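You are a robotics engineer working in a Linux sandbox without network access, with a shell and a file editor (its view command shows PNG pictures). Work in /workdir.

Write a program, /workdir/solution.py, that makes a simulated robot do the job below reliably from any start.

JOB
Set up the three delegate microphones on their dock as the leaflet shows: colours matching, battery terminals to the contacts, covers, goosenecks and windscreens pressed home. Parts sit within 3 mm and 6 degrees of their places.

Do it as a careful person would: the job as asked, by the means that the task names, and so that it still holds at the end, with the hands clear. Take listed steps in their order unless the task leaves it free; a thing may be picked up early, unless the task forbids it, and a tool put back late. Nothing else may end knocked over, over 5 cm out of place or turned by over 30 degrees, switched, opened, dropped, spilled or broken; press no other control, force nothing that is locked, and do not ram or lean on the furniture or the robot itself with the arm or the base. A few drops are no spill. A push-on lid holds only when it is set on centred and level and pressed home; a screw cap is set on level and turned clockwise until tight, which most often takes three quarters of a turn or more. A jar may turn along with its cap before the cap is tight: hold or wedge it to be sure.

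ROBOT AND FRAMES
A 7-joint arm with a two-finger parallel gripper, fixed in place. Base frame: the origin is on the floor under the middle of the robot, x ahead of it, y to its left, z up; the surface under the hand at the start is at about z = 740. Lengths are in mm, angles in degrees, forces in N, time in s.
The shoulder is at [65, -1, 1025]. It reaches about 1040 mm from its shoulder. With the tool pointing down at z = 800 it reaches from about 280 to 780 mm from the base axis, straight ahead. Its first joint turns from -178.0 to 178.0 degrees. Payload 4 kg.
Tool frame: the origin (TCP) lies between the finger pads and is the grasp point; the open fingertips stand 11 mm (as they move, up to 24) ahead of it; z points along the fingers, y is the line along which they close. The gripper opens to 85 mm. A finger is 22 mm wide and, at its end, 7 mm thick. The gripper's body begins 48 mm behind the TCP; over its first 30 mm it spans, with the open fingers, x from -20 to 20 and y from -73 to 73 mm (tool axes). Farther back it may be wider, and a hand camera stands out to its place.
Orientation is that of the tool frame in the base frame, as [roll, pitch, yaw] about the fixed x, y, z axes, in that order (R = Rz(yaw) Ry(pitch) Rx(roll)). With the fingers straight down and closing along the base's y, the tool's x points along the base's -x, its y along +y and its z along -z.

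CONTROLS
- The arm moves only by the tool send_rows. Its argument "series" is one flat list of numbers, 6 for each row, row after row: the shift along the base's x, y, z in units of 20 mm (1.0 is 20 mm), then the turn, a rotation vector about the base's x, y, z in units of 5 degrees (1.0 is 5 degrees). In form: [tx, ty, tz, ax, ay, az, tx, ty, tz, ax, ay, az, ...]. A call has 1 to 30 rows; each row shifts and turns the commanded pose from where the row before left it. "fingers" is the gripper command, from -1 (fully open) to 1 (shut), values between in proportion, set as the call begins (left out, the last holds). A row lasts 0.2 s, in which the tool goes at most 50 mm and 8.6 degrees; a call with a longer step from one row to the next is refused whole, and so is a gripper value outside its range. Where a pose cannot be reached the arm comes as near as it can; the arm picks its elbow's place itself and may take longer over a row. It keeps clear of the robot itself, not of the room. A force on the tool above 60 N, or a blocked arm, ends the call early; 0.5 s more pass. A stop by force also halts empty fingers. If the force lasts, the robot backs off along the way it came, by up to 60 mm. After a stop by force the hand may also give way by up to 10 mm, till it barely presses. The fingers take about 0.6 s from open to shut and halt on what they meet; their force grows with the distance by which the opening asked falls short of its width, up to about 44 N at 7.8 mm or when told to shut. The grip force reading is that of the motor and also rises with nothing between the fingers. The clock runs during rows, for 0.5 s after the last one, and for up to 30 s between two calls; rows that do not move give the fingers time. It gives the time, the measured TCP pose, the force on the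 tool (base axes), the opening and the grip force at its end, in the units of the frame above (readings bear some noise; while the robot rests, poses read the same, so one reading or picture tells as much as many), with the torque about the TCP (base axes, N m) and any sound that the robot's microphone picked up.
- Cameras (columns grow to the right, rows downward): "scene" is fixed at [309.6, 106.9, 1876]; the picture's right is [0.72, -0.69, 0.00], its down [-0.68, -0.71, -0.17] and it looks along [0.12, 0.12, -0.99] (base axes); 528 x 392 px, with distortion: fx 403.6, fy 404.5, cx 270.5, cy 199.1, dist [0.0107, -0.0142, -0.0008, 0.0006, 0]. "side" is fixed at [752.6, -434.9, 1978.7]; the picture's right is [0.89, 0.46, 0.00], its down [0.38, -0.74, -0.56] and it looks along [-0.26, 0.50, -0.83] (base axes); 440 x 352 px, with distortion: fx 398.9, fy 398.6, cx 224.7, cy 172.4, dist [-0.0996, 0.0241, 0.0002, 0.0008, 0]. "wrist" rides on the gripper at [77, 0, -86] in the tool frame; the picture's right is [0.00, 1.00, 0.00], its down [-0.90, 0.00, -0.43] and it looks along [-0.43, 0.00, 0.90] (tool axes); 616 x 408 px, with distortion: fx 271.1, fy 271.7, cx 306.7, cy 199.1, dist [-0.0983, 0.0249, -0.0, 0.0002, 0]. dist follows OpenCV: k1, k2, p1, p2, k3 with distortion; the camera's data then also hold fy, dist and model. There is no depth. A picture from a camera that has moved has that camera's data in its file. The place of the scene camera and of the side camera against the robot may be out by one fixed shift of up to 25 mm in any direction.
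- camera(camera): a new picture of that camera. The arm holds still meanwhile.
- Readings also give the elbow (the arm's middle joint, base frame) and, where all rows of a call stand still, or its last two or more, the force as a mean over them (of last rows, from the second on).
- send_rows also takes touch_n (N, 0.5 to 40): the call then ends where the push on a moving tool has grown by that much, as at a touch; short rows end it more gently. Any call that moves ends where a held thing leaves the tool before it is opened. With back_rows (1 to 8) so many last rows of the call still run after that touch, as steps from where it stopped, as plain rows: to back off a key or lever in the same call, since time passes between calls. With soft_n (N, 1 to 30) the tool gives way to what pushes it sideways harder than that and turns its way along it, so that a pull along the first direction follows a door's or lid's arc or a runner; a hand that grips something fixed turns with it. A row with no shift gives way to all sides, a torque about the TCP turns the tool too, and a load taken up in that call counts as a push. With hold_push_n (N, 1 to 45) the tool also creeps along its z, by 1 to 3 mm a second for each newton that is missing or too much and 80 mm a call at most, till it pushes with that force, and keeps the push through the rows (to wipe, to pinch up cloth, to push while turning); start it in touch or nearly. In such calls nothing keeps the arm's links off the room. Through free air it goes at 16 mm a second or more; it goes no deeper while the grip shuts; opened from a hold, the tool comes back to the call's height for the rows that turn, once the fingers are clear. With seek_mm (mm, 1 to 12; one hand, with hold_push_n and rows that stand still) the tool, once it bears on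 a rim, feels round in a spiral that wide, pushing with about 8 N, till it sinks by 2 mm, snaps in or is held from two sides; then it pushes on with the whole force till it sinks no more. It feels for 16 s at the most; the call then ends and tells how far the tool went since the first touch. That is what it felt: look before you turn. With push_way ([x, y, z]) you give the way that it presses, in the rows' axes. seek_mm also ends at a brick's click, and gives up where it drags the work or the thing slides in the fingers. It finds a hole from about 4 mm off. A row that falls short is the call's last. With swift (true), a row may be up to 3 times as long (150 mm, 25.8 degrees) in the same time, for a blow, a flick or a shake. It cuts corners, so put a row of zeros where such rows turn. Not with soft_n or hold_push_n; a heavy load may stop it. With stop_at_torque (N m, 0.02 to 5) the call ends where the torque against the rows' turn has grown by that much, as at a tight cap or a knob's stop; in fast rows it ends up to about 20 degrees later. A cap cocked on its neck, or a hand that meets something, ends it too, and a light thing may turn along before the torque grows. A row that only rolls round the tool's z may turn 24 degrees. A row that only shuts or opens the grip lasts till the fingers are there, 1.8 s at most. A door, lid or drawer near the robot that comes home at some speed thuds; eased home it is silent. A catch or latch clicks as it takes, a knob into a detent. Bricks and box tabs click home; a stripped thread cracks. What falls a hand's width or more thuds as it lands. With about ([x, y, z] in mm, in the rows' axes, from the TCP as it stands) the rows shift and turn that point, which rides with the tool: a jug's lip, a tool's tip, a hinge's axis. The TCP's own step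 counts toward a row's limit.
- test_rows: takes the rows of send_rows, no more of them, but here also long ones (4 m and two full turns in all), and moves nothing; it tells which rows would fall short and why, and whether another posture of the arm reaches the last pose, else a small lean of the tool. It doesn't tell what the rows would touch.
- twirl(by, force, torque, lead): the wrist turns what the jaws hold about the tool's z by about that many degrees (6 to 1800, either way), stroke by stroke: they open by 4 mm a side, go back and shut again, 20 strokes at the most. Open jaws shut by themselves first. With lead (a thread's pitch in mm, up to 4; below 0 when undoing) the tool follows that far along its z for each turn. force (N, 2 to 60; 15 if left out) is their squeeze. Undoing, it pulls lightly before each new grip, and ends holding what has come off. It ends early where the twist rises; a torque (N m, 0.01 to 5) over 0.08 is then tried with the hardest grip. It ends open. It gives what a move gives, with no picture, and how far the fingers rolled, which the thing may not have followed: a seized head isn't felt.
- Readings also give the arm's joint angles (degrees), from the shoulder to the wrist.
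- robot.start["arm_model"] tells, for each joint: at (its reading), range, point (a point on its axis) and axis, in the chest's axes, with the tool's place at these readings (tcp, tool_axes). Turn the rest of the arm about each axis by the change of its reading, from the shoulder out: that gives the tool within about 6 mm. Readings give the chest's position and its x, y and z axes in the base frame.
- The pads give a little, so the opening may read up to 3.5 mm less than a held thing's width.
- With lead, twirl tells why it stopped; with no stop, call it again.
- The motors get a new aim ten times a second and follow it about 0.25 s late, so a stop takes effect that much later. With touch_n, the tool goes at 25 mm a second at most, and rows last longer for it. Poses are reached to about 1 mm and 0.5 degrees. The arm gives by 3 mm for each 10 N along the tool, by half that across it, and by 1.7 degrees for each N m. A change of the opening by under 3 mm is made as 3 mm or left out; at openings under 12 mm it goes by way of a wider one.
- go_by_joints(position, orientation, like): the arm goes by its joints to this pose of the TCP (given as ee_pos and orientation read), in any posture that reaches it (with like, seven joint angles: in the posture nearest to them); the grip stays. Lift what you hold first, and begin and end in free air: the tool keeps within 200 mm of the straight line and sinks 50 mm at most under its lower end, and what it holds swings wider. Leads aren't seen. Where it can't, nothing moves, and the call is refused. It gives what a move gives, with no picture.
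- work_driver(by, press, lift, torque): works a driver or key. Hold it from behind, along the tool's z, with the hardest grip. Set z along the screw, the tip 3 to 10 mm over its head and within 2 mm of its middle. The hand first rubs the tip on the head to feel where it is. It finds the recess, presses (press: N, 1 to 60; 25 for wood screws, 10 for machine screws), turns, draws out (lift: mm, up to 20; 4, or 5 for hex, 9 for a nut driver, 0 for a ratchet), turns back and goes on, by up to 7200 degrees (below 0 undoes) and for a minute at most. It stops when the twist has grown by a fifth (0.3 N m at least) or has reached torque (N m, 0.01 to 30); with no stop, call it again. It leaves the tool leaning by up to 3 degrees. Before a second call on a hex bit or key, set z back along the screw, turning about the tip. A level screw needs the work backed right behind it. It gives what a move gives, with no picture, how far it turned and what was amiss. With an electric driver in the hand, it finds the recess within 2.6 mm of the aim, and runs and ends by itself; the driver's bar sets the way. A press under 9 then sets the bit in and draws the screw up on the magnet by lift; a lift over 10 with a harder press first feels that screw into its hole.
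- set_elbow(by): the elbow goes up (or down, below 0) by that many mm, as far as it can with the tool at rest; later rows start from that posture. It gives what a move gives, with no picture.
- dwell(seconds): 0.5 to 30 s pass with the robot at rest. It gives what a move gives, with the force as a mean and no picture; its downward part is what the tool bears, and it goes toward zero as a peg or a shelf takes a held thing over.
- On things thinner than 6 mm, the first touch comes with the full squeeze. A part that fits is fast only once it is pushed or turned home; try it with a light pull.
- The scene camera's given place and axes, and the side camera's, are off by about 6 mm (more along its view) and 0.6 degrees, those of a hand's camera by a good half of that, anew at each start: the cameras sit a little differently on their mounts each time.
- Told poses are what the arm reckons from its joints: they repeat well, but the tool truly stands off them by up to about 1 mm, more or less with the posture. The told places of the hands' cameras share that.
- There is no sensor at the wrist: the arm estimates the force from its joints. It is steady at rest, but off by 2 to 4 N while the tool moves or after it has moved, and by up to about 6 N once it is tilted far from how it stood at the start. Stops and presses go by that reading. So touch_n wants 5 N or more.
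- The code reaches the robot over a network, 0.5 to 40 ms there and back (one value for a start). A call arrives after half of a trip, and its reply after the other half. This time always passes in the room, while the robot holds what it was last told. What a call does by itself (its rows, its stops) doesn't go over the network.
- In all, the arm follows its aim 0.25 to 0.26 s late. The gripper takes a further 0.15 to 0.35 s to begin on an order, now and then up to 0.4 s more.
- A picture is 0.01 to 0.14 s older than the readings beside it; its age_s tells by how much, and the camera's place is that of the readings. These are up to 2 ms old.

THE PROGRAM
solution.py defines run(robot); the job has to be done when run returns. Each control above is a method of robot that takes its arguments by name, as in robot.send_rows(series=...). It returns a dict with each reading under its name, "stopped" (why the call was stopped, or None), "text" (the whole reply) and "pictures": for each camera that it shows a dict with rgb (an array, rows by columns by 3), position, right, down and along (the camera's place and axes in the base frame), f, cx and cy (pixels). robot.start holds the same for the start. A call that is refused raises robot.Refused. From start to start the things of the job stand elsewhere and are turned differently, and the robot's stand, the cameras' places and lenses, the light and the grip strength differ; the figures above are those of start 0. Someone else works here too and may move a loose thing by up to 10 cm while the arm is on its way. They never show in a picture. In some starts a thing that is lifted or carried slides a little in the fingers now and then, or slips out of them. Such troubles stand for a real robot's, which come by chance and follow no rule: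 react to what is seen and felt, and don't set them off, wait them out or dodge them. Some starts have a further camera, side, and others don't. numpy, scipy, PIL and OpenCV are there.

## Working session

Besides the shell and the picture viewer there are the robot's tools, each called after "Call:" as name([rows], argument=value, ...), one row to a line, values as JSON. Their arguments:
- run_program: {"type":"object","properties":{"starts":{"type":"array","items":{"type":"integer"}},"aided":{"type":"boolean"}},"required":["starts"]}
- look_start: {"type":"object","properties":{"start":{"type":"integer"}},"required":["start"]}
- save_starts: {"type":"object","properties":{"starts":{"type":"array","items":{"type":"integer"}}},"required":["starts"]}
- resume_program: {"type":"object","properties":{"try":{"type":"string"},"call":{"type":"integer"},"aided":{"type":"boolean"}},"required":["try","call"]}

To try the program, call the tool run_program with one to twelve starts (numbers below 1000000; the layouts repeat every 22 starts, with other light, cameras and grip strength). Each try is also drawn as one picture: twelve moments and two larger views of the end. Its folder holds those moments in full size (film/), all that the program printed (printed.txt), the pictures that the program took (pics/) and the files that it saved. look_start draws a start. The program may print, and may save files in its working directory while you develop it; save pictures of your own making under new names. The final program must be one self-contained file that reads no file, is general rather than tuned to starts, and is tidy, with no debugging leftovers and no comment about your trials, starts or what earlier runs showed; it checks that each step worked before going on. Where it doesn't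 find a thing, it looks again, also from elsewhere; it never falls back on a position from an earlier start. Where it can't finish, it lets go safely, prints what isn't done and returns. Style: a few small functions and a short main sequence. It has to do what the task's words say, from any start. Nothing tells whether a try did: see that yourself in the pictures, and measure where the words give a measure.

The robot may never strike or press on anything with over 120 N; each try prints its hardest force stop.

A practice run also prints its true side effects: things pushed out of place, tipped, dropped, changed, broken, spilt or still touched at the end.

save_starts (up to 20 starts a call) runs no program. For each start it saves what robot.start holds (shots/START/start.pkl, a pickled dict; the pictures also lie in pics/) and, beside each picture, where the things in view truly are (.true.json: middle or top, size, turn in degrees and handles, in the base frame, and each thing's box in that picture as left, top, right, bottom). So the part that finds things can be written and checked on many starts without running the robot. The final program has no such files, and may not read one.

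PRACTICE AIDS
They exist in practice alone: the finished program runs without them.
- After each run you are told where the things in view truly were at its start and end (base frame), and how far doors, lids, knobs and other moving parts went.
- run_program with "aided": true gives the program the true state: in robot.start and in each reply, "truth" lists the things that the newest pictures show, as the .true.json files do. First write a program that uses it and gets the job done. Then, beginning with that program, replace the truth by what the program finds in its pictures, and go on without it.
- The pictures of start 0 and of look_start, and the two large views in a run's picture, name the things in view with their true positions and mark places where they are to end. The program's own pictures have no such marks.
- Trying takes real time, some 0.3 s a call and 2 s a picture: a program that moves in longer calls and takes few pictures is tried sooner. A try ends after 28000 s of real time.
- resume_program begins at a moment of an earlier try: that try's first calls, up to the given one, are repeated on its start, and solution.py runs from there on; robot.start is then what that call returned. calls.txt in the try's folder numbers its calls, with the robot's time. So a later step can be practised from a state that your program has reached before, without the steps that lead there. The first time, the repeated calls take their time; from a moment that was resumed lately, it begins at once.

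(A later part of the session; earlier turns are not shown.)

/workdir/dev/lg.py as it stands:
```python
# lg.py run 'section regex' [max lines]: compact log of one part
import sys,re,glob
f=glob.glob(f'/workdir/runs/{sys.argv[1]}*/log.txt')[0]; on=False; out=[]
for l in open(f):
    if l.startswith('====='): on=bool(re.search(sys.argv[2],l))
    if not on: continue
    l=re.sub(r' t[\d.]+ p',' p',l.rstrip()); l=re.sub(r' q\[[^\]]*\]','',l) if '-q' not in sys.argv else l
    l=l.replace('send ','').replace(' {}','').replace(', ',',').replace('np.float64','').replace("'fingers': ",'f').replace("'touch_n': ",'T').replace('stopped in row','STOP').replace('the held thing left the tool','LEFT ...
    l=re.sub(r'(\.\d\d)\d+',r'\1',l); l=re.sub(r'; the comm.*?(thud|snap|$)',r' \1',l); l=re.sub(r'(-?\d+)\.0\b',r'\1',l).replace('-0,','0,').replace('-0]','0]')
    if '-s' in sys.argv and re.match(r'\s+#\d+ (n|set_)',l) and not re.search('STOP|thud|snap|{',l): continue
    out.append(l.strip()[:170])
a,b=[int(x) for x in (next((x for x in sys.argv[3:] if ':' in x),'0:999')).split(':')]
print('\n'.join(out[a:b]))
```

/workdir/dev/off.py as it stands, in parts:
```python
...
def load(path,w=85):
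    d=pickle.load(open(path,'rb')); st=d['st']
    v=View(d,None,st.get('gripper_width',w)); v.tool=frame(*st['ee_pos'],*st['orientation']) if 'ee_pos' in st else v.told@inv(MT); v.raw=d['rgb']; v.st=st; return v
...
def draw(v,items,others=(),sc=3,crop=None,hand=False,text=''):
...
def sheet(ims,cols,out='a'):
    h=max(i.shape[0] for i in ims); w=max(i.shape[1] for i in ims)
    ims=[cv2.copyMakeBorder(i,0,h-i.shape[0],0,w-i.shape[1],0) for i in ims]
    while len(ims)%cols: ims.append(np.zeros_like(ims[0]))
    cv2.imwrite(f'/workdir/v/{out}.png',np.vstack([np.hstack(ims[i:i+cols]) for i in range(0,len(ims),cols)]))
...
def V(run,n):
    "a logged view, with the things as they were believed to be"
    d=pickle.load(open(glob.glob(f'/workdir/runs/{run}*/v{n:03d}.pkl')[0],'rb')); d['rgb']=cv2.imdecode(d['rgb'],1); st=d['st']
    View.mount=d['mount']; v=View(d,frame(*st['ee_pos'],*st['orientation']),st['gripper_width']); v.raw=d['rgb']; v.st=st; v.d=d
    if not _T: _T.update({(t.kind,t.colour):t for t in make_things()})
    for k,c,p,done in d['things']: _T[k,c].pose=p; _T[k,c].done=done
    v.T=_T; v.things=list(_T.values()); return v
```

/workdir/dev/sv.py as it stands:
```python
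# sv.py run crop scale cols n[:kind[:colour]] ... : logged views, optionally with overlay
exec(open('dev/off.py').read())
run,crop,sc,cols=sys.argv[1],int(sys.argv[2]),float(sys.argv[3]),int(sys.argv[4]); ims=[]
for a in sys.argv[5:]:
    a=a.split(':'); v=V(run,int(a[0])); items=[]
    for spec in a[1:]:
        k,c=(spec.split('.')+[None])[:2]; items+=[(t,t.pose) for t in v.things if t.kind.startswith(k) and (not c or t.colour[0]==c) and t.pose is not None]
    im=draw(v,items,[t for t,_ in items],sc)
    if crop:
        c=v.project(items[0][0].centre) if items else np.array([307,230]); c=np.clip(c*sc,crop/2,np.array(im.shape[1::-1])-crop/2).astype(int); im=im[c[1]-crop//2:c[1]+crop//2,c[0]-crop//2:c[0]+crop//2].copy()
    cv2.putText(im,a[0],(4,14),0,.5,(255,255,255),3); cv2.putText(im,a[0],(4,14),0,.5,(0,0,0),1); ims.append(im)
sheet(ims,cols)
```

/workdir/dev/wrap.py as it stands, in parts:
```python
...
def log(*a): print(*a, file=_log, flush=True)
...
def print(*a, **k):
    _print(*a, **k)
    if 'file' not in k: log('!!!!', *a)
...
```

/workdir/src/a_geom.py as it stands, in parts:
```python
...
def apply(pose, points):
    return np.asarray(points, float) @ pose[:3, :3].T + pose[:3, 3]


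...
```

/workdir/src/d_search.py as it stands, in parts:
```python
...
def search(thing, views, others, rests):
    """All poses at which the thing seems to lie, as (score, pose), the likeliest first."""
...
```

```bash
cd /workdir && for s in 26 28 30 31 33 34; do echo "--- $s"; grep -B3 -A2 -E 'AGREE 0\.[0-5]' runs/013_start$s/log.txt | grep -v -E '^\s+#[0-9]+ (send|set_)' | cut -c1-150 | sed 's/np.float64//g'; done
```

```text
--- 26
  #346 LOOK v73
  FIT windscreen (blue) sup 0.00 moved [0.0, 0.0, 0.0, 0.0, 0.0, 0.0] to [379.7, -426.2, 752.8, 4.2, 90.0, 156.8]
  AGREE 0.00
  FIT windscreen (blue) sup 0.00 moved [0.0, 0.0, 0.0, 0.0, 0.0, 0.0] to [346.8, -409.2, 752.8, 4.2, 90.0, -23.2]
  AGREE 0.00
--- 28
  #205 LOOK v43
  FIT gooseneck (green) sup 0.84 moved [0.4, 1.1, -0.0, 0.0, 0.0, 1.1] to [803.1, 105.5, 754.2, 0.0, 0.0, -40.9]
  AGREE 0.46
--- 30
  FIT windscreen (green) sup 1.00 moved [-0.8, -0.6, -0.1, -0.0, 0.0, -0.1] to [787.3, 191.1, 753.0, -3.6, 90.0, -113.3]
  AGREE 1.27
  FIT windscreen (green) sup 0.40 moved [0.3, 2.4, -0.0, 0.0, -0.0, 0.1] to [776.0, 159.3, 753.1, -8.9, 90.0, 61.6]
  AGREE 0.37
--- 31
  #259 LOOK v52
  FIT gooseneck (green) sup 0.75 moved [-0.1, -0.6, -0.0, 0.0, 0.0, -1.9] to [787.7, 34.7, 754.1, 0.0, 0.0, -52.3]
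  AGREE 0.51
--
  FIT windscreen (green) sup 0.75 moved [0.2, 0.1, -0.1, 0.0, 0.0, -1.9] to [941.0, 185.9, 752.9, -157.5, 90.0, 126.8]
  AGREE 0.94
  FIT windscreen (green) sup 0.43 moved [-0.8, 1.3, -0.0, -0.0, 0.0, -0.3] to [950.3, 151.7, 753.0, 170.4, 90.0, -83.7]
  AGREE 0.44
--- 33
  FIT windscreen (green) sup 1.00 moved [-0.2, -0.1, -0.1, -0.0, -0.0, 0.7] to [299.6, -69.9, 752.4, 6.8, 90.0, 59.9]
  AGREE 1.27
  FIT windscreen (green) sup 0.37 moved [-3.2, -3.4, 0.0, -0.0, 0.0, 0.7] to [319.1, -43.9, 752.4, 13.0, 90.0, -113.9]
  AGREE 0.40
--- 34
  FIT windscreen (red) sup 1.00 moved [2.1, 1.8, -0.1, 0.0, -0.0, 1.3] to [706.0, -181.2, 753.2, -176.2, 90.0, 24.5]
  AGREE 1.27
  FIT windscreen (red) sup 0.34 moved [0.0, 0.0, -0.0, -0.0, -0.0, 1.6] to [669.1, -195.2, 753.2, 178.4, 90.0, -160.7]
  AGREE 0.25
--
  FIT windscreen (blue) sup 1.00 moved [1.9, 2.0, 0.1, -0.0, 0.0, 0.9] to [607.1, -34.7, 753.0, 9.4, 90.0, -109.8]
  AGREE 1.27
  FIT windscreen (blue) sup 0.30 moved [2.4, 1.9, 0.0, 0.0, -0.0, 0.5] to [589.0, -66.7, 752.9, 5.5, 90.0, 65.9]
  AGREE 0.22
```

```bash
cd /workdir && python - <<'E'
import pickle,glob,numpy as np
# things that moved without being touched: compare consecutive truths
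for s in (22,23,25,26,27,28,29,30,31,32,33,34):
    fs=sorted(glob.glob(f'runs/013_start{s}/v*.pkl')); prev=None; out=[]
    for f in fs:
        d=pickle.load(open(f,'rb')); tr=d['truth']; ee=np.array(d['st']['ee_pos'])
        if prev is not None and len(tr)==len(prev):
            for a,b in zip(prev,tr):
                ca,cb=np.array(a['centre']),np.array(b['centre'])
                if np.linalg.norm(ca-cb)>6 and abs(ca[2]-cb[2])<2 : out.append((f[-7:-4],a['name'],ca.round().tolist(),cb.round().tolist(),round(a['yaw']),round(b['yaw'])))
        prev=tr
    print(s,len(tr),out[:6])
print(tr[0]); print([t['name'] for t in tr])
E
```

```text
22 16 []
23 16 []
25 16 []
26 16 []
27 16 []
28 16 []
29 16 [('027', 'block battery', [479.0, -205.0, 799.0], [488.0, -197.0, 799.0], -52, -42)]
30 16 []
31 16 [('068', 'foam windscreen', [946.0, 168.0, 753.0], [223.0, 452.0, 753.0], -75, 151)]
32 16 [('024', 'delegate unit', [548.0, -15.0, 781.0], [543.0, -8.0, 781.0], -128, -126)]
33 16 []
34 16 []
{'name': 'charging dock', 'centre': [423.0, 239.0, 751.0], 'size': [290.0, 175.0, 23.0], 'yaw': -94.0, 'tilt': 0, 'foot_top_z': [740.0, 763.0]}
['charging dock', 'delegate unit', 'block battery', 'name plate', 'delegate unit', 'block battery', 'name plate', 'delegate unit', 'block battery', 'name plate', 'battery cover', 'gooseneck', 'foam windscreen', 'battery cover', 'gooseneck', 'foam windscreen']
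```

```bash
cd /workdir && python dev/lg.py 013_start26 'windscreen .blue' | head -30; python dev/sv.py 013_start26 0 1 2 73:w.b 74:w.b 75:w.b 76:w.b
```

```text
===== windscreen (blue) call 343 cpu 90
PLAN windscreen (blue) cost 3.6 direct axis 1 open 46 tool [360.9,-416.4,767.8,180,-10,-27.4] -> [573.6,-211.2,936.5,-179.6,79.9,-123.5]
#344 n1 d[0,0,0] {f-0.08} p[571.2,-104.8,1024.9][-179.8,0,-101.5] F[0.6,-0.7,-1.1] w46.4/0
#345 n23 d[-213.4,-310.1,-192.4] p[358.4,-414.8,833.5][179.7,-10,-27.4] F[0.9,-0.3,0.5] w46.4/0.1
#346 LOOK v73
FIT windscreen (blue) sup 0.00 moved [0,0,0,0,0,0] to [379.7,-426.2,752.8,4.2,90,156.8]
AGREE 0.00
FIT windscreen (blue) sup 0.00 moved [0,0,0,0,0,0] to [346.8,-409.2,752.8,4.2,90,-23.2]
AGREE 0.00
#347 n5 d[0,0,60] p[358.4,-414.8,893.1][179.7,-10,-27.5] F[0.4,-1.7,-0.7] w46.4/0
#348 n1 d[0,0,0] {f-1} p[358.6,-414.7,893][179.7,-10,-27.4] F[0.3,-1.6,-0.8] w85.1/0.1
#349 n14 d[67,14.9,58] p[426,-400.1,950.8][-179.9,0,15.9] F[0.5,-0.8,-0.5] w85.1/0
#350 LOOK v74
#351 n23 d[-99.1,-71.4,0.2] p[327,-471.5,950.9][179.9,0.2,-124.1] F[1,0,0.5] w85.1/0.1
#352 LOOK v75
SEARCH windscreen (blue) [((0.87),[326.7,-349.5,752.6,-14.6,90,133]),((0.87),[326.7,-349.4,752.6,-13.3,90,134.5])]
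PLAN windscreen (blue) cost 3.6 direct axis 1 open 46 tool [311.1,-339.6,766.1,180,0,-32.4] -> [571.1,-206.7,933.8,-125.6,89.9,-89.5]
#353 n1 d[0,0,0] {f-0.08} p[326.9,-471.5,950.9][179.9,0.2,-124.1] F[1,0,0.5] w46.4/0
#354 n17 d[-15.8,131.9,-119.8] p[311,-339.4,831.5][179.9,-0.1,-32.5] F[1.3,-1.7,0.9] w46.4/0.1
#355 LOOK v76
FIT windscreen (blue) sup 1.00 moved [-0.7,-0.3,-0.1,0,0,-0.2] to [326,-349.8,752.5,-28.5,90,118.8]
AGREE 1.27
FIT windscreen (blue) sup 0.68 moved [5,-3.9,0,0,0,0] to [300.5,-333.6,752.6,-9.3,90,-41.8]
AGREE 0.71
#356 n1 d[-0.6,-0.4,-0.5] p[310.2,-340.1,830.3][179.9,-0.1,-32.5] F[1.2,-0.7,1.1] w46.4/0
#357 n13 d[0.2,0.3,-64.3] {T10} p[310.1,-339.9,766.7][-179.7,0,-32.5] F[1.2,-0.6,2.1] w46.4/0
#358 n1 d[0,0,0] {f0.55} p[310.2,-339.6,767][-179.7,0,-32.5] F[1.3,-0.5,2.4] w19.5/3.1
#359 n2 d[0,0,25] p[310.8,-339.7,793][-179.7,-0.1,-32.5] F[-0.3,-0.1,-0.4] w19.5/2.8
#360 n30 d[225.9,176.9,171.7] p[536.6,-163.3,963.2][-146.3,81.5,-104.8] F[-0.2,3.6,0.1] w19.5/3
#361 n5 d[33.8,-44.3,13.3] p[570,-207,976.6][-93.8,90,-57.8] F[-0.2,2.7,-0.8] w19.5/2.7
```

```bash
cd /workdir && python dev/lg.py 013_start28 'unit .red' -s | head -32; echo; python dev/lg.py 013_start29 'cover .blue' -s | head -30
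```

```text
===== unit (red) call 25 cpu 69
PLAN unit (red) cost 0 direct axis 0 open 78 tool [302.3,523.7,773,180,0,31.2] -> [412.7,406.1,786.7,-180,0.1,40.9]
#26 n1 d[0,0,0] {f-0.83} p[478.6,286,977.8][-180,0.5,-71.2] F[0.5,0.9,-1] w78.4/0.1
#28 LOOK v10
FIT unit (red) sup 0.89 moved [-0.6,-1.2,0,0,0,0] to [300,521.5,739.9,0,0,-58.7]
AGREE 1.02
#30 n13 d[-0.4,-0.1,-65] {T10} p[301.6,522.6,773][179.9,-0.1,31.1] F[-1.2,-0.1,0.4] w78.4/0
#31 n1 d[0,0,0] {f1} p[301.4,522.6,773.3][179.9,-0.1,31.4] F[-0.6,-0.1,1.8] w58/43.3
#34 LOOK v11
FIT unit (red) sup 0.39 moved [-0.3,-1,-0.4,-1.4,1.4,0.5] to [411,403.5,783.8,-2.2,0,-48.6]
FIT dock sup 0.77 moved [0.1,-0.5,0.2,0,-0.1,0] to [470.1,329.5,740.3,0,-0.1,-49.1]
#36 LOOK v12
FIT unit (red) sup 0.42 moved [-0.2,-0.5,-0.8,-0.5,0.4,0.1] to [411.2,403.5,766.5,-0.6,-0.3,-49.1]
FIT dock sup 0.76 moved [0.1,-0.2,-0.1,0,0,0.1] to [470.2,329.3,740.2,0.1,-0.1,-49]
BROUGHT miss [-0.08,0.11,0.19,0.59,-0.38,-0.04]
#38 n11 d[0,0,-15.3] {T8} p[412.1,405.6,796.8][-179.8,-2.5,40.6] F[-0.8,0.6,-2.7] w58/44 STOP 7: the force on the tool changed by as much as was asked
FELT unit (red) True off seat [-0.2,-0.2,8.8]
#41 LOOK v13
FIT unit (red) sup 0.48 moved [-0.3,-1,-0.5,-0.6,0.4,0.2] to [410.9,402.5,767.2,-1.1,-0.1,-48.9]
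FIT dock sup 0.77 moved [-0.1,-0.3,0,0,0,0] to [470.1,329,740.2,0.1,-0.1,-49]
BROUGHT miss [1.14,-0.77,-1.13,-0.2,0.08,0.38]
#47 n12 d[0,0,-16.6] {T8} p[411.3,406.6,801.2][-179.5,-3.5,39.9] F[-0.9,1,-1.2] w58/43.8 STOP 5: the force on the tool changed by as much as was asked
FELT unit (red) True off seat [-0.9,0.7,12.6]
#50 LOOK v14
FIT unit (red) sup 0.40 moved [0.3,0.4,-1,-0.9,1.2,-0.2] to [411.2,404.7,767.1,-1.1,0.1,-49]
FIT dock sup 0.78 moved [0.1,0.2,-0.1,0,0,-0.1] to [470.2,329.2,740.1,0.1,-0.1,-49.1]
BROUGHT miss [0.08,-0.14,0.19,0.37,-0.03,-0.08]
#54 n11 d[0,0,-15.3] {T8} p[412.1,404.6,797.7][-179.8,-5.2,40.5] F[-1.5,-1.1,-2.2] w58/43.7 STOP 6: the force on the tool changed by as much as was asked
FELT unit (red) True off seat [0.9,-0.6,8.3]
#57 LOOK v15
FIT unit (red) sup 0.52 moved [-0.6,0.2,-0.8,-0.4,0.6,-0.1] to [410.3,404.1,766.6,-0.9,0.3,-49]
FIT dock sup 0.78 moved [-0.2,0,0.1,0,0,0.1] to [470,329.3,740.2,0.1,-0.1,-49]

===== cover (blue) call 201 cpu 83
PLAN cover (blue) cost 2.2 direct axis 0 open 28 tool [391.2,41.5,769.2,180,0,53.2] -> [531,-297,815.5,179.9,-0.2,-9.7]
#202 n1 d[0,0,0] {f0.34} p[547.4,-204.2,875.3][-180,-0.1,-9.6] F[0.6,0.5,0.7] w27.7/0
#204 LOOK v46
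FIT cover (blue) sup 0.77 moved [-1,-0.2,-0.2,0,0,-0.2] to [390.3,41.3,739.3,0,0,143]
AGREE 0.85
#206 n13 d[-0.1,0.1,-64.7] {T10} p[390.1,41.3,768.7][-179.7,-0.4,52.7] F[-0.6,1,2.1] w27.7/0
#207 n1 d[0,0,0] {f1} p[390,41.3,768.8][-179.7,-0.4,52.7] F[-0.4,1.1,2.2] w8.2/41.7
#210 LOOK v47
FIT cover (blue) sup 0.56 moved [0.4,-0.1,-0.9,0.1,0.7,0] to [532.1,-297.3,808.3,0.2,0.4,80.5]
FIT unit (blue) sup 0.86 moved [0.2,0.2,0.1,0,0,-0.1] to [529.4,-296.6,753.9,0.2,-0.1,-99.8]
#212 LOOK v48
FIT cover (blue) sup 0.68 moved [-0.2,-0.8,0.5,0,0,-0.1] to [530.5,-298.3,795.2,0.5,0,80.4]
FIT unit (blue) sup 0.83 moved [-0.2,0.2,0.2,0,0,0.1] to [529.2,-296.4,754,0.1,-0.1,-99.7]
BROUGHT miss [0.32,-0.32,-0.39,-0.27,-0.33,0.25]
#218 n7 d[0,0,-10.4] {T8} p[530.2,-296.2,819.8][-179.8,-0.8,-9.9] F[-1,-0.8,1.7] w8.2/41.6 STOP 7: the force on the tool changed by as much as was asked
FELT cover (blue) True off seat [-0.4,-0.4,4]
#221 LOOK v49
FIT cover (blue) sup 0.59 moved [0,0.2,0,0,0,0] to [531.3,-296.1,794.7,-0.1,0.2,80.6]
FIT unit (blue) sup 0.81 moved [-0.6,0.1,0,0,0,0] to [528.7,-296.3,754,0.1,-0.1,-99.7]
BROUGHT miss [0.02,0.26,-0.66,0.13,-0.1,-0.18]
#224 n8 d[0,0,-10.7] {T8} p[530.5,-296.4,819.6][179.8,-1,-9.4] F[-0.9,1.8,2.1] w8.2/41.7 STOP 8: the force on the tool changed by as much as was asked
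FELT cover (blue) True off seat [0.5,-0.6,3.8]
#227 LOOK v50
FIT cover (blue) sup 0.52 moved [0.2,0,0,0,0,0] to [530.6,-296.7,794.3,-0.5,-0.1,79.9]
FIT unit (blue) sup 0.80 moved [-0.5,0,-0.2,0,0,-0.1] to [528.2,-296.3,753.9,0.2,-0.1,-99.8]
BROUGHT miss [-0.21,-0.01,0.39,-0.1,0.35,0.27]
#233 n7 d[0,0,-9.6] {T8} p[529.7,-295.9,819.8][179.7,-1.6,-9.9] F[-0.8,0.2,3.1] w8.2/41.3 STOP 7: the force on the tool changed by as much as was asked
FELT cover (blue) True off seat [0.7,-0.3,4.1]
#236 LOOK v51
```

```bash
cd /workdir && python dev/sv.py 013_start28 0 1.5 2 11:u.r 12:u.r && mv v/a.png v/b.png && python dev/sv.py 013_start29 0 1.5 2 47:c.b:u.b 49:c.b:u.b && python -c "
import cv2,numpy as np
cv2.imwrite('v/a.png',np.vstack([cv2.imread('v/b.png'),cv2.imread('v/a.png')]))"; python - <<'E'
import pickle
for n in (10,11,12,13,14):
    d=pickle.load(open(f'/workdir/runs/013_start28/v{n:03d}.pkl','rb'))
    print(n,d['st']['ee_pos'],d['st']['orientation'],[(t['centre'],t['yaw'],t['tilt']) for t in d['truth'] if 'unit' in t['name']][0])
d=pickle.load(open(f'/workdir/runs/013_start29/v047.pkl','rb'))
print([(t['name'][:9],t['centre'],t['yaw'],t['tilt']) for t in d['truth'] if 'unit' in t['name'] or 'block' in t['name']])
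E
```

```text
10 [302.5, 523.8, 837.0] [179.9, -0.1, 31.1] ([300.0, 522.0, 758.0], -59.0, 0)
11 [412.9, 405.9, 817.3] [-179.9, 0.1, 40.9] ([411.0, 405.0, 796.0], -49.0, 0)
12 [412.4, 405.5, 800.9] [180.0, -2.1, 40.4] ([411.0, 405.0, 780.0], -50.0, 3)
13 [412.4, 405.2, 802.1] [-179.6, -2.3, 40.3] ([411.0, 404.0, 781.0], -50.0, 3)
14 [411.8, 406.3, 803.1] [-179.5, -3.9, 40.4] ([411.0, 406.0, 782.0], -49.0, 1)
[('delegate ', [560.0, -110.0, 772.0], -100.0, 0), ('block bat', [532.0, -296.0, 776.0], -101.0, 0), ('delegate ', [546.0, -204.0, 772.0], -100.0, 0), ('block bat', [489.0, -198.0, 799.0], -42.0, 0), ('delegate ', [529.0, -296.0, 772.0], -100.0, 0), ('block bat', [547.0, -205.0, 776.0], -100.0, 0)]
```

View /workdir/v/a.png

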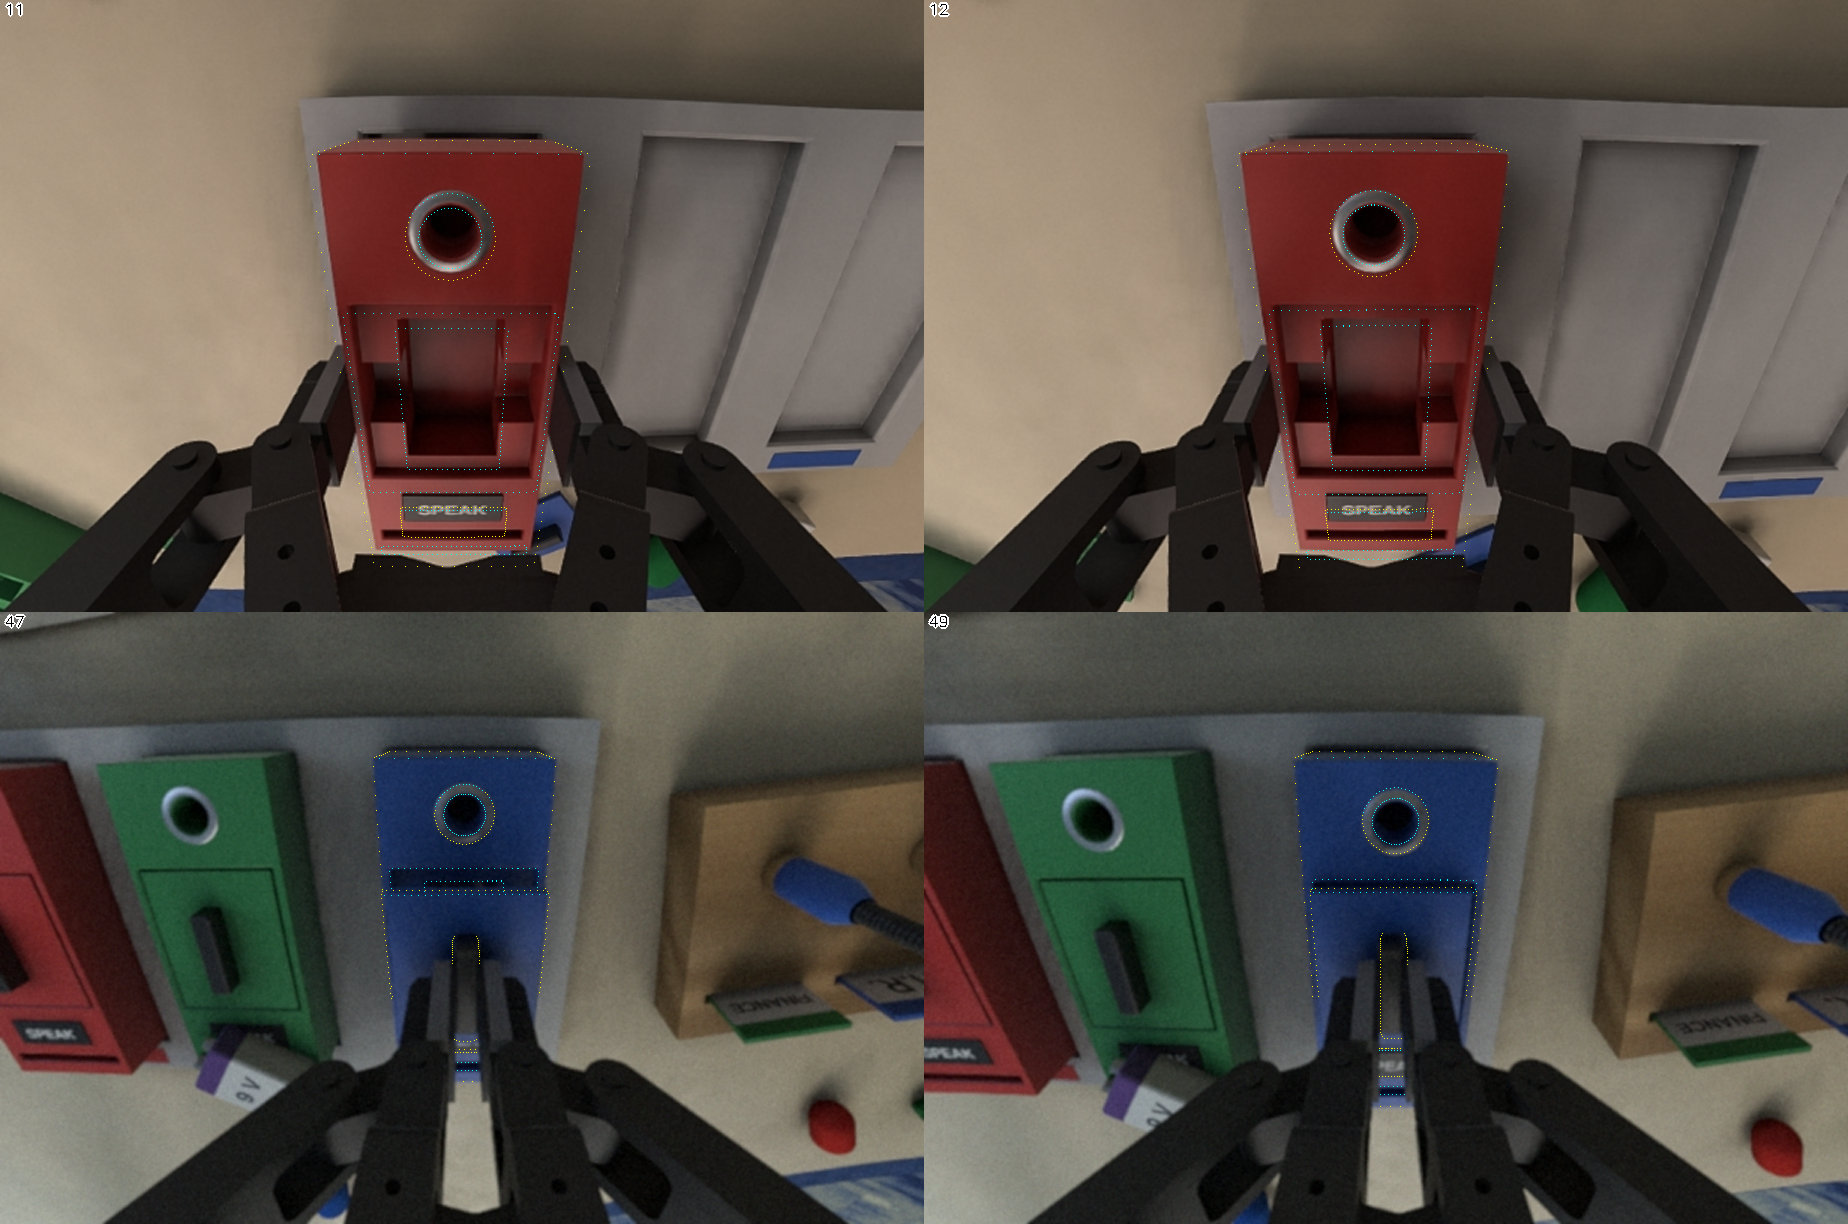

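```bash
cd /workdir && cat > dev/slide.py <<'E'
import pickle,glob,sys,numpy as np
exec(open('src/a_geom.py').read())
NAME={'unit':'delegate unit','battery':'block battery','cover':'battery cover','gooseneck':'gooseneck','windscreen':'foam windscreen','plate':'name plate'}
CEN={'unit':(0,0,18.35),'battery':(0,0,8.8),'cover':(0,0,7.2),'gooseneck':(0,0,82.5),'windscreen':(0,0,18.5),'plate':(0,0,22.1)}
for d0 in sorted(glob.glob(f'runs/{sys.argv[1]}*')):
    seen=None; out=[]
    for f in sorted(glob.glob(d0+'/v*.pkl')):
        d=pickle.load(open(f,'rb'))
        if not d['held']: seen=None; continue
        if seen==d['held']: continue
        seen=d['held']; k,c=seen; p=[t[2] for t in d['things'] if t[:2]==(k,c)][0]; cen=apply(p,CEN[k])
        t=min((t for t in d['truth'] if t['name']==NAME[k]),key=lambda t:norm(cen-t['centre']))
        e=np.array(t['centre'])-cen
        if norm(e)<30 and (norm(e)>2.2 or t['tilt']>2): out.append(f"{k[:4]}.{c[0]} v{f[-7:-4]} {e.round(1).tolist()} t{t['tilt']}")
    print(d0[5:],'; '.join(out))
E
python dev/slide.py 013
```

```text
013_start22 
013_start23 wind.g v067 [0.1, -1.9, -1.6] t0
013_start25 plat.g v084 [0.6, -2.7, 0.4] t0
013_start26 
013_start27 
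013_start28 unit.r v011 [-0.4, 0.4, -6.5] t0
013_start29 wind.r v068 [0.2, -2.6, -1.1] t1; wind.g v080 [-0.5, -0.3, -2.3] t4
013_start30 
013_start31 
013_start32 unit.b v023 [-0.2, -0.7, 11.7] t2
013_start33 cove.r v035 [-2.2, 0.3, 0.5] t0
013_start34 cove.r v035 [-0.7, 0.2, -2.1] t0
```

```bash
cd /workdir && python dev/lg.py 013_start32 'unit .blue' -q | head -24; python dev/lg.py 013_start29 'plate .green' -s | head; grep -n LOOK runs/013_start32/log.txt | sed -n '10,14p'
```

```text
===== unit (blue) call 74 cpu 79
PLAN unit (blue) cost 0.4 direct axis 0 open 78 tool [548,241.9,773.5,180,0,152.4] -> [532.8,-53.2,787.2,-179.8,0.2,2.3]
#75 n1 d[0,0,0] {f-0.83} p[542.6,-147.3,850][-180,9.6,2.1] F[0.5,-1.3,0.7] w78.4/0.2 q[-12,44,7,80,-2,66,20]
#76 n30 d[21.2,340.5,-10] p[563.6,193.5,838.5][-178.7,-0.4,133.6] F[1.4,-0.2,0.4] w78.4/0 q[6,47,-28,81,24,59,95]
#77 n6 d[-15.8,48.7,-1.4] p[547.7,242,836.7][-179.9,-0.4,152.5] F[1,-0.5,1.5] w78.4/0 q[9,48,-32,81,28,59,106]
#78 LOOK v22
FIT unit (blue) sup 0.85 moved [-0.2,0.7,-0.7,0,0,-0.1] to [546,243.5,739.7,-0.1,0,-117.7]
AGREE 0.91
#79 n1 d[0.1,0.5,1.1] p[547.8,243.1,838.1][-180,0.1,152.5] F[0.6,-0.8,0.4] w78.4/0 q[9,48,-32,81,28,59,105]
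#80 n14 d[0,-0.6,-65.3] {T10} p[547.5,242.2,771.3][-179.9,0,152] F[0.7,-0.2,1.2] w78.4/0.1 q[10,54,-30,84,31,51,102]
#81 n1 d[0,0,0] {f1} p[547.1,242.7,771.8][-179.9,0.1,152] F[-0.1,-1.7,1.5] w58/50.1 q[10,53,-30,84,31,51,102]
#82 n2 d[0,0,25] p[547.2,243,797.5][-179.9,0.1,152] F[1.1,-1.7,-4.2] w58/49.8 q[10,51,-31,83,30,54,103]
#83 n30 d[2.2,-239.9,25] p[553.9,5.7,831.3][179.2,-1.3,33.4] F[-0.1,3,12.6] w58/49.7 q[-1,38,-3,96,2,45,31]
#84 n10 d[-16.6,-56.3,-7.3] p[535.7,-53.4,830][-179.3,-0.6,2.3] F[-1.3,2.1,27.7] w58/50 q[-3,37,6,98,-6,45,15]
#85 n5 d[-2.9,0.3,-14.8] p[536.5,-53.7,822.7][-179.6,-0.7,2.5] F[-1.6,0.1,37.6] w58/50 q[-3,38,6,98,-6,44,15]
#86 n5 d[-3.7,0.6,-7.5] p[536.2,-53.5,817.6][-179.5,-0.2,2.4] F[0.9,1.8,41.1] w58/50 q[-3,38,6,98,-6,44,15]
!!!! unit (blue): a place is out of reach
#87 LOOK v23
!!!! FAILED unit (blue) a place is out of reach
#88 n1 d[0,0,0] {f-0.60} p[535.9,-54.9,817.7][-179.6,-0.3,2.2] F[0.6,-1.8,1.6] w68.7/0.6 q[-3,38,6,98,-6,44,15]
#89 n5 d[0,0,60] p[526.1,-51.9,852.8][179.4,1.8,2.3] F[0.9,-0.5,1.2] w68.5/0 q[-1,35,8,96,-4,51,12]
===== plate (green) call 519 cpu 97
PLAN plate (green) cost 1.1 direct axis 1 open 23 tool [470,-432.5,800,-180,0,-91.6] -> [487.3,-194.1,820.1,-179.9,0,-99.6]
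#520 n1 d[0,0,0] {f0.45} p[501.9,-98.1,884.4][-179.5,-0.3,-99.4] F[-0.5,-1.5,-0.4] w22.6/0
#522 LOOK v101
FIT plate (green) sup 0.82 moved [-0.5,0.4,0,0,0,-0.4] to [469.6,-432.2,755.9,0,0,-92.1]
AGREE 0.97
#524 n13 d[-0.1,-0.1,-65] {T10} p[469.6,-432,799.8][179.9,0.1,-92.1] F[-1.1,-0.3,0.4] w22.6/0.1
#525 n1 d[0,0,0] {f1} p[469.6,-431.9,799.9][-179.8,-0.3,-92.1] F[-1.4,0.2,0.1] w2.7/36.5
#527 n20 d[18.6,238.1,28.4] p[468.8,-431.9,825][-179.8,-0.4,-92.1] F[-0.5,-0.3,-1.2] w0/33.5 STOP 1: LEFT
!!!! plate (green): it slipped out of the fingers
44:  #26 LOOK v10
53:  #32 LOOK v11
57:  #36 LOOK v12
59:  #38 LOOK v13
68:  #43 LOOK v14
```

```bash
cd /workdir && python - <<'E'
import pickle,glob,re
for s in (22,23,25,26,27,29,30,31,33,34):
    out=[]
    for f in sorted(glob.glob(f'runs/013_start{s}/v*.pkl')):
        d=pickle.load(open(f,'rb'))
        if d['held'] and d['held']==('windscreen','red'): out.append((int(f[-7:-4]),d['st']['gripper_width']))
    print(s,out)
E
python dev/lg.py 013_start27 'windscreen .red' -s | head -30
```

```text
22 [(59, 24.1), (60, 24.1), (61, 24.1), (62, 24.1)]
23 [(59, 24.0), (60, 24.0), (61, 24.0), (62, 23.7)]
25 [(66, 23.6), (67, 23.6)]
26 [(59, 23.7), (60, 23.7), (61, 23.7), (62, 24.0)]
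27 [(63, 21.8), (64, 21.8), (65, 21.8), (66, 21.8)]
29 [(68, 23.8), (69, 23.8), (70, 23.8), (71, 23.0)]
30 [(59, 23.9), (60, 23.9), (61, 23.9), (62, 23.9)]
31 [(61, 22.3), (62, 22.3)]
33 [(60, 23.9), (61, 23.9), (62, 23.9), (63, 23.9)]
34 [(60, 24.1), (61, 24.1), (62, 24.1), (63, 24.1)]
===== windscreen (red) call 316 cpu 78
PLAN windscreen (red) cost 6.5 direct axis 1 open 46 tool [481.1,78.9,766.6,-180,0,-164.5] -> [275.9,352.7,935,23.3,89.8,4.9]
#317 n1 d[0,0,0] {f-0.08} p[433.5,473.8,1000.6][179.8,0.4,21.5] F[1.8,2.4,-1.2] w45.5/0
#320 set_ n0 d[0,0,0] {'by': 200} p[481.5,79.7,832.8][179.8,0,-164.7] F[0.1,0.4,-0.3] w45.5/0.2
#321 LOOK v62
FIT windscreen (red) sup 1.00 moved [-1.3,-0.2,0.1,0,0,0.2] to [462,73.7,753.2,-9.6,90,6.1]
AGREE 1.27
FIT windscreen (red) sup 0.68 moved [-7.4,-1.9,0,0,0,-0.1] to [491.5,81.9,753.1,-1.5,90,-166.1]
AGREE 0.73
#323 n13 d[-0.1,-0.2,-64.9] {T10} p[479.2,78.5,766.2][-179.8,-0.1,-164.1] F[1.3,1.7,0] w45.5/0.2
#324 n1 d[0,0,0] {f0.44} p[480.2,78.7,767][-179.8,-0.1,-164.1] F[0.7,2.3,0.2] w22.6/3.3 STOP 1: LEFT
#329 LOOK v63
FIT windscreen (red) sup 0.34 moved [0.5,0.3,-0.8,0.1,0.3,0] to [289.8,349.1,962,0.2,0.2,-18.5]
FIT gooseneck (red) sup 0.79 moved [0,-0.3,-1.5,0.2,0,0] to [289.2,348.2,774.1,0,-0.3,41.6]
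#331 LOOK v64
FIT windscreen (red) sup 0.32 moved [0.4,0.7,-0.3,0.1,0.1,0] to [288.6,347.6,944.1,0.2,0.3,-18.6]
FIT gooseneck (red) sup 0.69 moved [-0.1,-0.7,-0.3,0.3,0.1,0] to [289.1,347.5,773.8,0.3,-0.4,41.6]
BROUGHT miss [-0.54,0.3,-0.67,0.06,-0.25,0.19]
#337 n8 d[0,0,-11] {T8} p[276.6,349.1,950.7][43.9,89.5,25.6] F[5.7,-0.7,0.4] w21.8/1.8
FELT windscreen (red) False off seat [1,-0.3,17]
#338 LOOK v65
FIT windscreen (red) sup 0.16 moved [-0.2,-0.2,0.5,0,0,0] to [289.8,345.9,932.3,0.4,0,-18.3]
FIT gooseneck (red) sup 0.96 moved [-0.1,-0.2,0.2,-0.7,0.1,0] to [289.1,347.4,774,-0.1,0.1,41.6]
#339 n6 d[0,0,-8] {T8} p[276.2,349.4,942.8][47,89.4,28.8] F[6.8,0,1.4] w21.8/2.5
FELT windscreen (red) False off seat [0.3,-1.5,9.5]
#340 LOOK v66
FIT windscreen (red) sup 0.18 moved [-0.1,-0.1,0.4,0,0,0] to [289.4,346.2,924.9,0.5,0,-18.2]
FIT gooseneck (red) sup 0.99 moved [0.1,-0.1,0.1,0,0,0] to [289.1,347.3,774.1,-0.1,0.1,41.6]
#341 n1 d[0,0,0] {f0.15} p[276.3,349.4,941.7][46.3,89.4,28.1] F[6.2,-0.5,-2.2] w35.9/0.1  thud
#343 LOOK v67
```

```bash
cd /workdir && python dev/sv.py 013_start27 480 3 4 63:w.r:g.r 64:w.r:g.r 65:w.r:g.r 66:w.r:g.r && mv v/a.png v/b.png && python dev/sv.py 013_start22 480 3 4 59:w.r:g.r 60:w.r:g.r 61:w.r:g.r 62:w.r:g.r && python -c "
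import cv2,numpy as np
cv2.imwrite('v/a.png',np.vstack([cv2.imread('v/b.png'),cv2.imread('v/a.png')]))"
```

```text
(no output)
```

View /workdir/v/a.png

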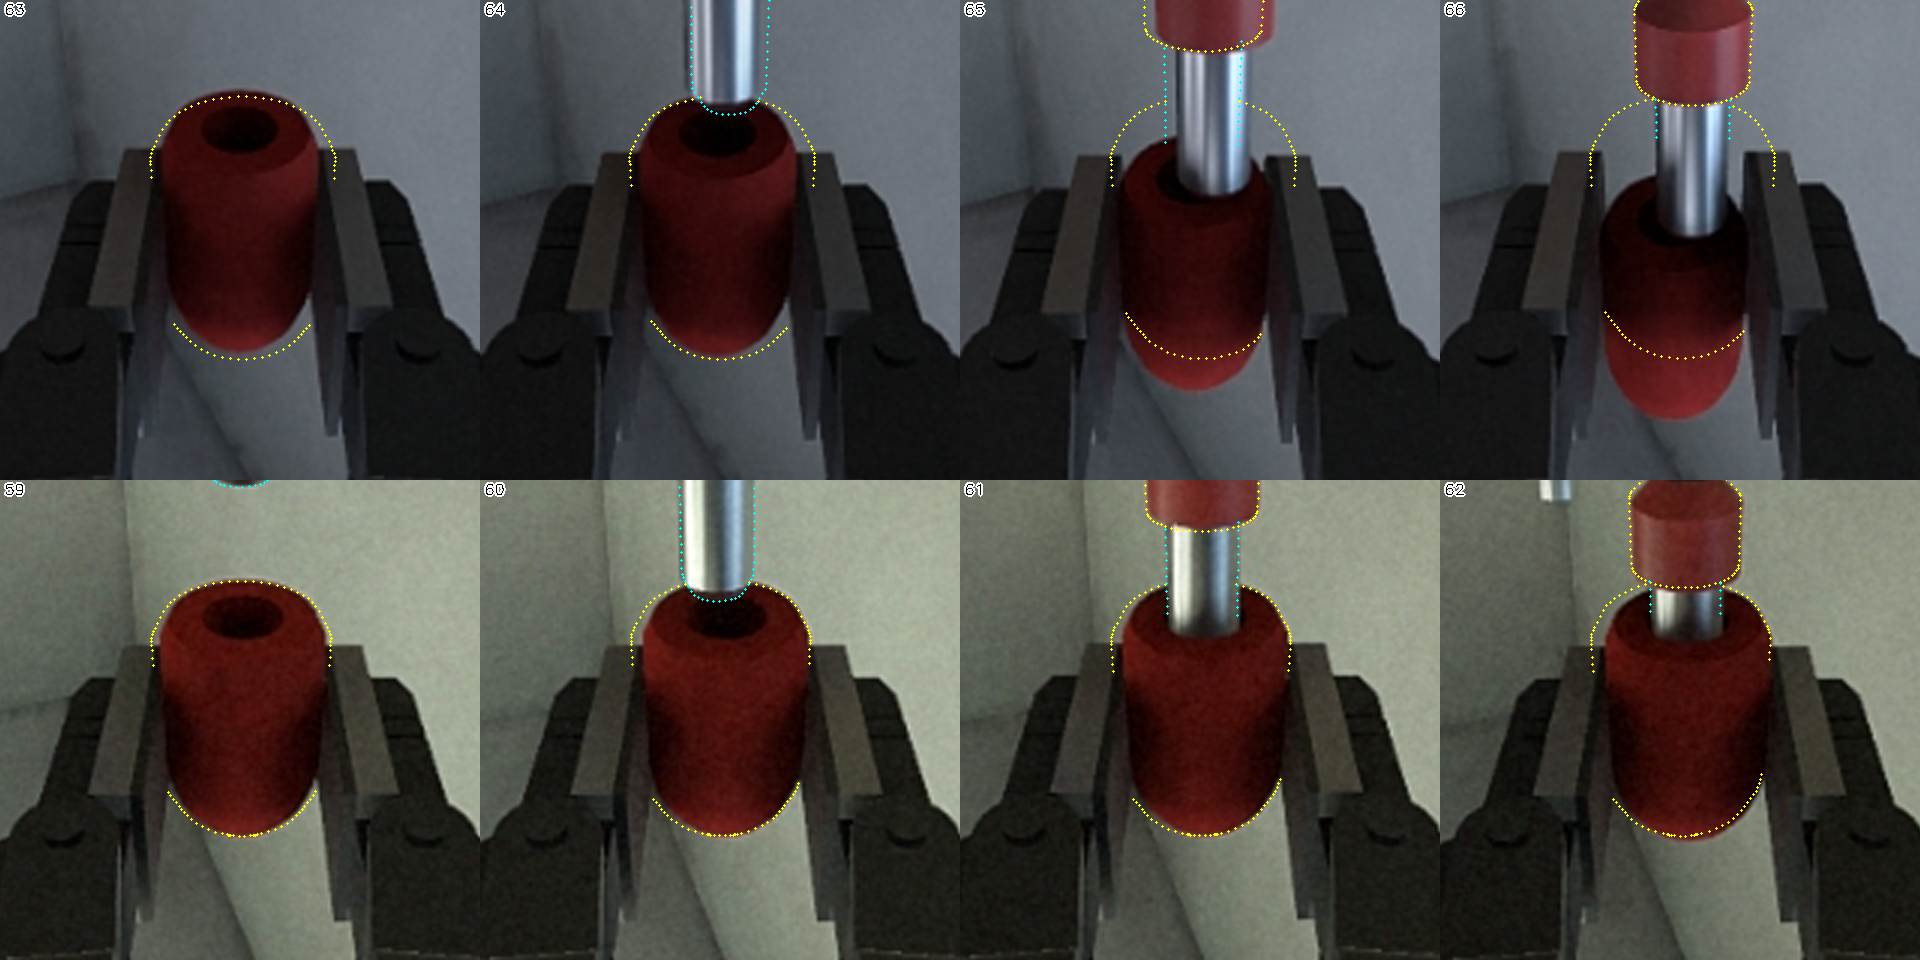

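```bash
cd /workdir && python - <<'E'
import re,glob,collections,numpy as np
held=[];empty=[];err=[]
sup=collections.defaultdict(list); felt=collections.defaultdict(list); pr=collections.defaultdict(list)
for f in sorted(glob.glob('runs/013*/log.txt')):
    L=open(f).read().split('\n'); sec=''
    for i,l in enumerate(L):
        if l.startswith('====='): sec=l.split()[1]; nfit=0
        m=re.search(r"'fingers': ([-\d.e]+)\}.* w([\d.]+)/([\d.]+)",l)
        if m:
            ask=(1-float(m[1]))*42.5
            if sec=='windscreen' and 18<ask<25: held.append((round(ask,1),float(m[2]),float(m[3]),[float(x) for x in re.findall(r' w[\d.]+/([\d.]+)','\n'.join(L[i+1:i+4]))]))
            elif 10<ask<84: err.append(float(m[2])-ask); empty.append(float(m[3]))
        m=re.search(r'FIT (\w+).* sup ([\d.]+)',l)
        if m and sec:
            if 'AGREE' in L[i+1]: sup['see '+m[1]].append(float(m[2]))
            elif m[1]==sec: sup['hand '+m[1]].append(float(m[2]))
            else: sup['host of '+sec].append(float(m[2]))
        m=re.search(r'FELT (\w+).* (True|False) off seat \[(.*)\]',l)
        if m: felt[m[1]].append(float(m[3].split(',')[2]))
        if 'snap' in l and sec:
            m=re.search(r'F\[(.*?)\]',l); pr[sec].append(float(m[1].split(',')[2]))
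for h in sorted(held): 
    if h[0]>23: print(h)
print('empty force',np.percentile(empty,[50,95,100]),'err',np.percentile(err,[0,5,50,95,100]).round(1))
for k,v in sorted(sup.items()): print(k,len(v),np.percentile(v,[0,3,10,50,90]).round(2))
for k,v in felt.items(): print('felt',k,np.percentile(v,[0,10,50,75,90,100]).round(1))
for k,v in pr.items(): print('snapF',k,len(v),np.percentile(v,[0,10,50,90,100]).round(1))
E
```

```text
(23.5, 22.3, 1.2, [1.2, 1.0, 1.3])
(23.5, 22.6, 3.3, [1.9, 1.4, 1.9])
(23.5, 23.6, 0.9, [0.9, 1.4, 0.9])
(23.5, 23.7, 0.8, [0.5, 0.7, 0.8])
(23.5, 23.8, 0.9, [1.4, 1.3, 0.8])
(23.5, 23.9, 1.1, [1.3, 0.8, 1.1])
(23.5, 23.9, 1.2, [0.7, 1.1, 0.7])
(23.5, 24.0, 0.9, [0.5, 0.8, 0.9])
(23.5, 24.1, 0.9, [0.7, 1.0, 0.8])
(23.5, 24.1, 0.9, [0.8, 1.1, 0.9])
empty force [0.1 0.2 0.8] err [-0.6 -0.4 -0.   0.5  0.8]
hand battery 64 [0.58 0.67 0.69 0.78 0.97]
hand cover 74 [0.48 0.5  0.53 0.66 0.76]
hand gooseneck 65 [0.43 0.48 0.53 0.66 0.74]
hand plate 63 [0.38 0.46 0.52 0.67 0.8 ]
hand unit 74 [0.36 0.39 0.66 0.75 0.82]
hand windscreen 90 [0.06 0.12 0.16 0.34 0.57]
host of battery 64 [0.68 0.78 0.81 0.87 0.93]
host of cover 74 [0.33 0.75 0.79 0.84 0.89]
host of gooseneck 65 [0.57 0.58 0.69 0.85 0.94]
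host of plate 63 [0.59 0.63 0.68 0.76 0.83]
host of unit 74 [0.5  0.5  0.53 0.67 0.77]
host of windscreen 90 [0.19 0.4  0.5  0.8  0.91]
see battery 36 [0.   0.76 0.8  0.88 0.94]
see cover 33 [0.7  0.77 0.79 0.85 0.96]
see gooseneck 32 [0.72 0.75 0.77 0.84 0.87]
see plate 31 [0.67 0.67 0.76 0.84 0.93]
see unit 37 [0.72 0.78 0.82 0.87 0.9 ]
see windscreen 68 [0.   0.3  0.54 0.76 1.  ]
felt unit [-0.5 -0.   0.5  0.7  8.4 16.2]
felt battery [ 5.   9.3 10.8 11.2 11.7 12.9]
felt cover [0.3 0.8 1.3 2.4 3.  4.1]
felt gooseneck [-0.7 -0.1  1.1  1.6 14.9 16.2]
felt windscreen [-161.8    8.3   15.9   17.8   19.8   23.3]
felt plate [-1.2 -0.7  0.2  0.8  2.1 14.4]
snapF cover 33 [ 0.4 12.9 19.4 26.2 31.1]
snapF gooseneck 30 [12.6 13.6 19.7 24.4 25.1]
snapF windscreen 23 [ 2.4  3.4  4.5 10.  13.9]
```

```bash
cd /workdir && for a in "29 battery .red" "29 plate .green" "32 unit .red"; do set -- $a; python dev/lg.py 013_start$1 "$2 $3" -s | grep LOOK | tr '\n' ' '; echo; done; python - <<'E'
exec(open('dev/off.py').read())
ims=[]
for r,n in (('29',25),('29',26),('29',103),('29',104),('32',12),('32',13),('25',59),('25',60)):
    v=V('013_start'+r,n); ims.append(draw(v,[],sc=1,text=f'{r}/{n}')[:,60:556])
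sheet(ims,4)
E
```

```text
#75 LOOK v22 #81 LOOK v23 #85 LOOK v24 #88 LOOK v25 
#522 LOOK v101 #528 LOOK v102 #532 LOOK v103 #534 LOOK v104 
#26 LOOK v10 #32 LOOK v11 #36 LOOK v12 #38 LOOK v13 
```

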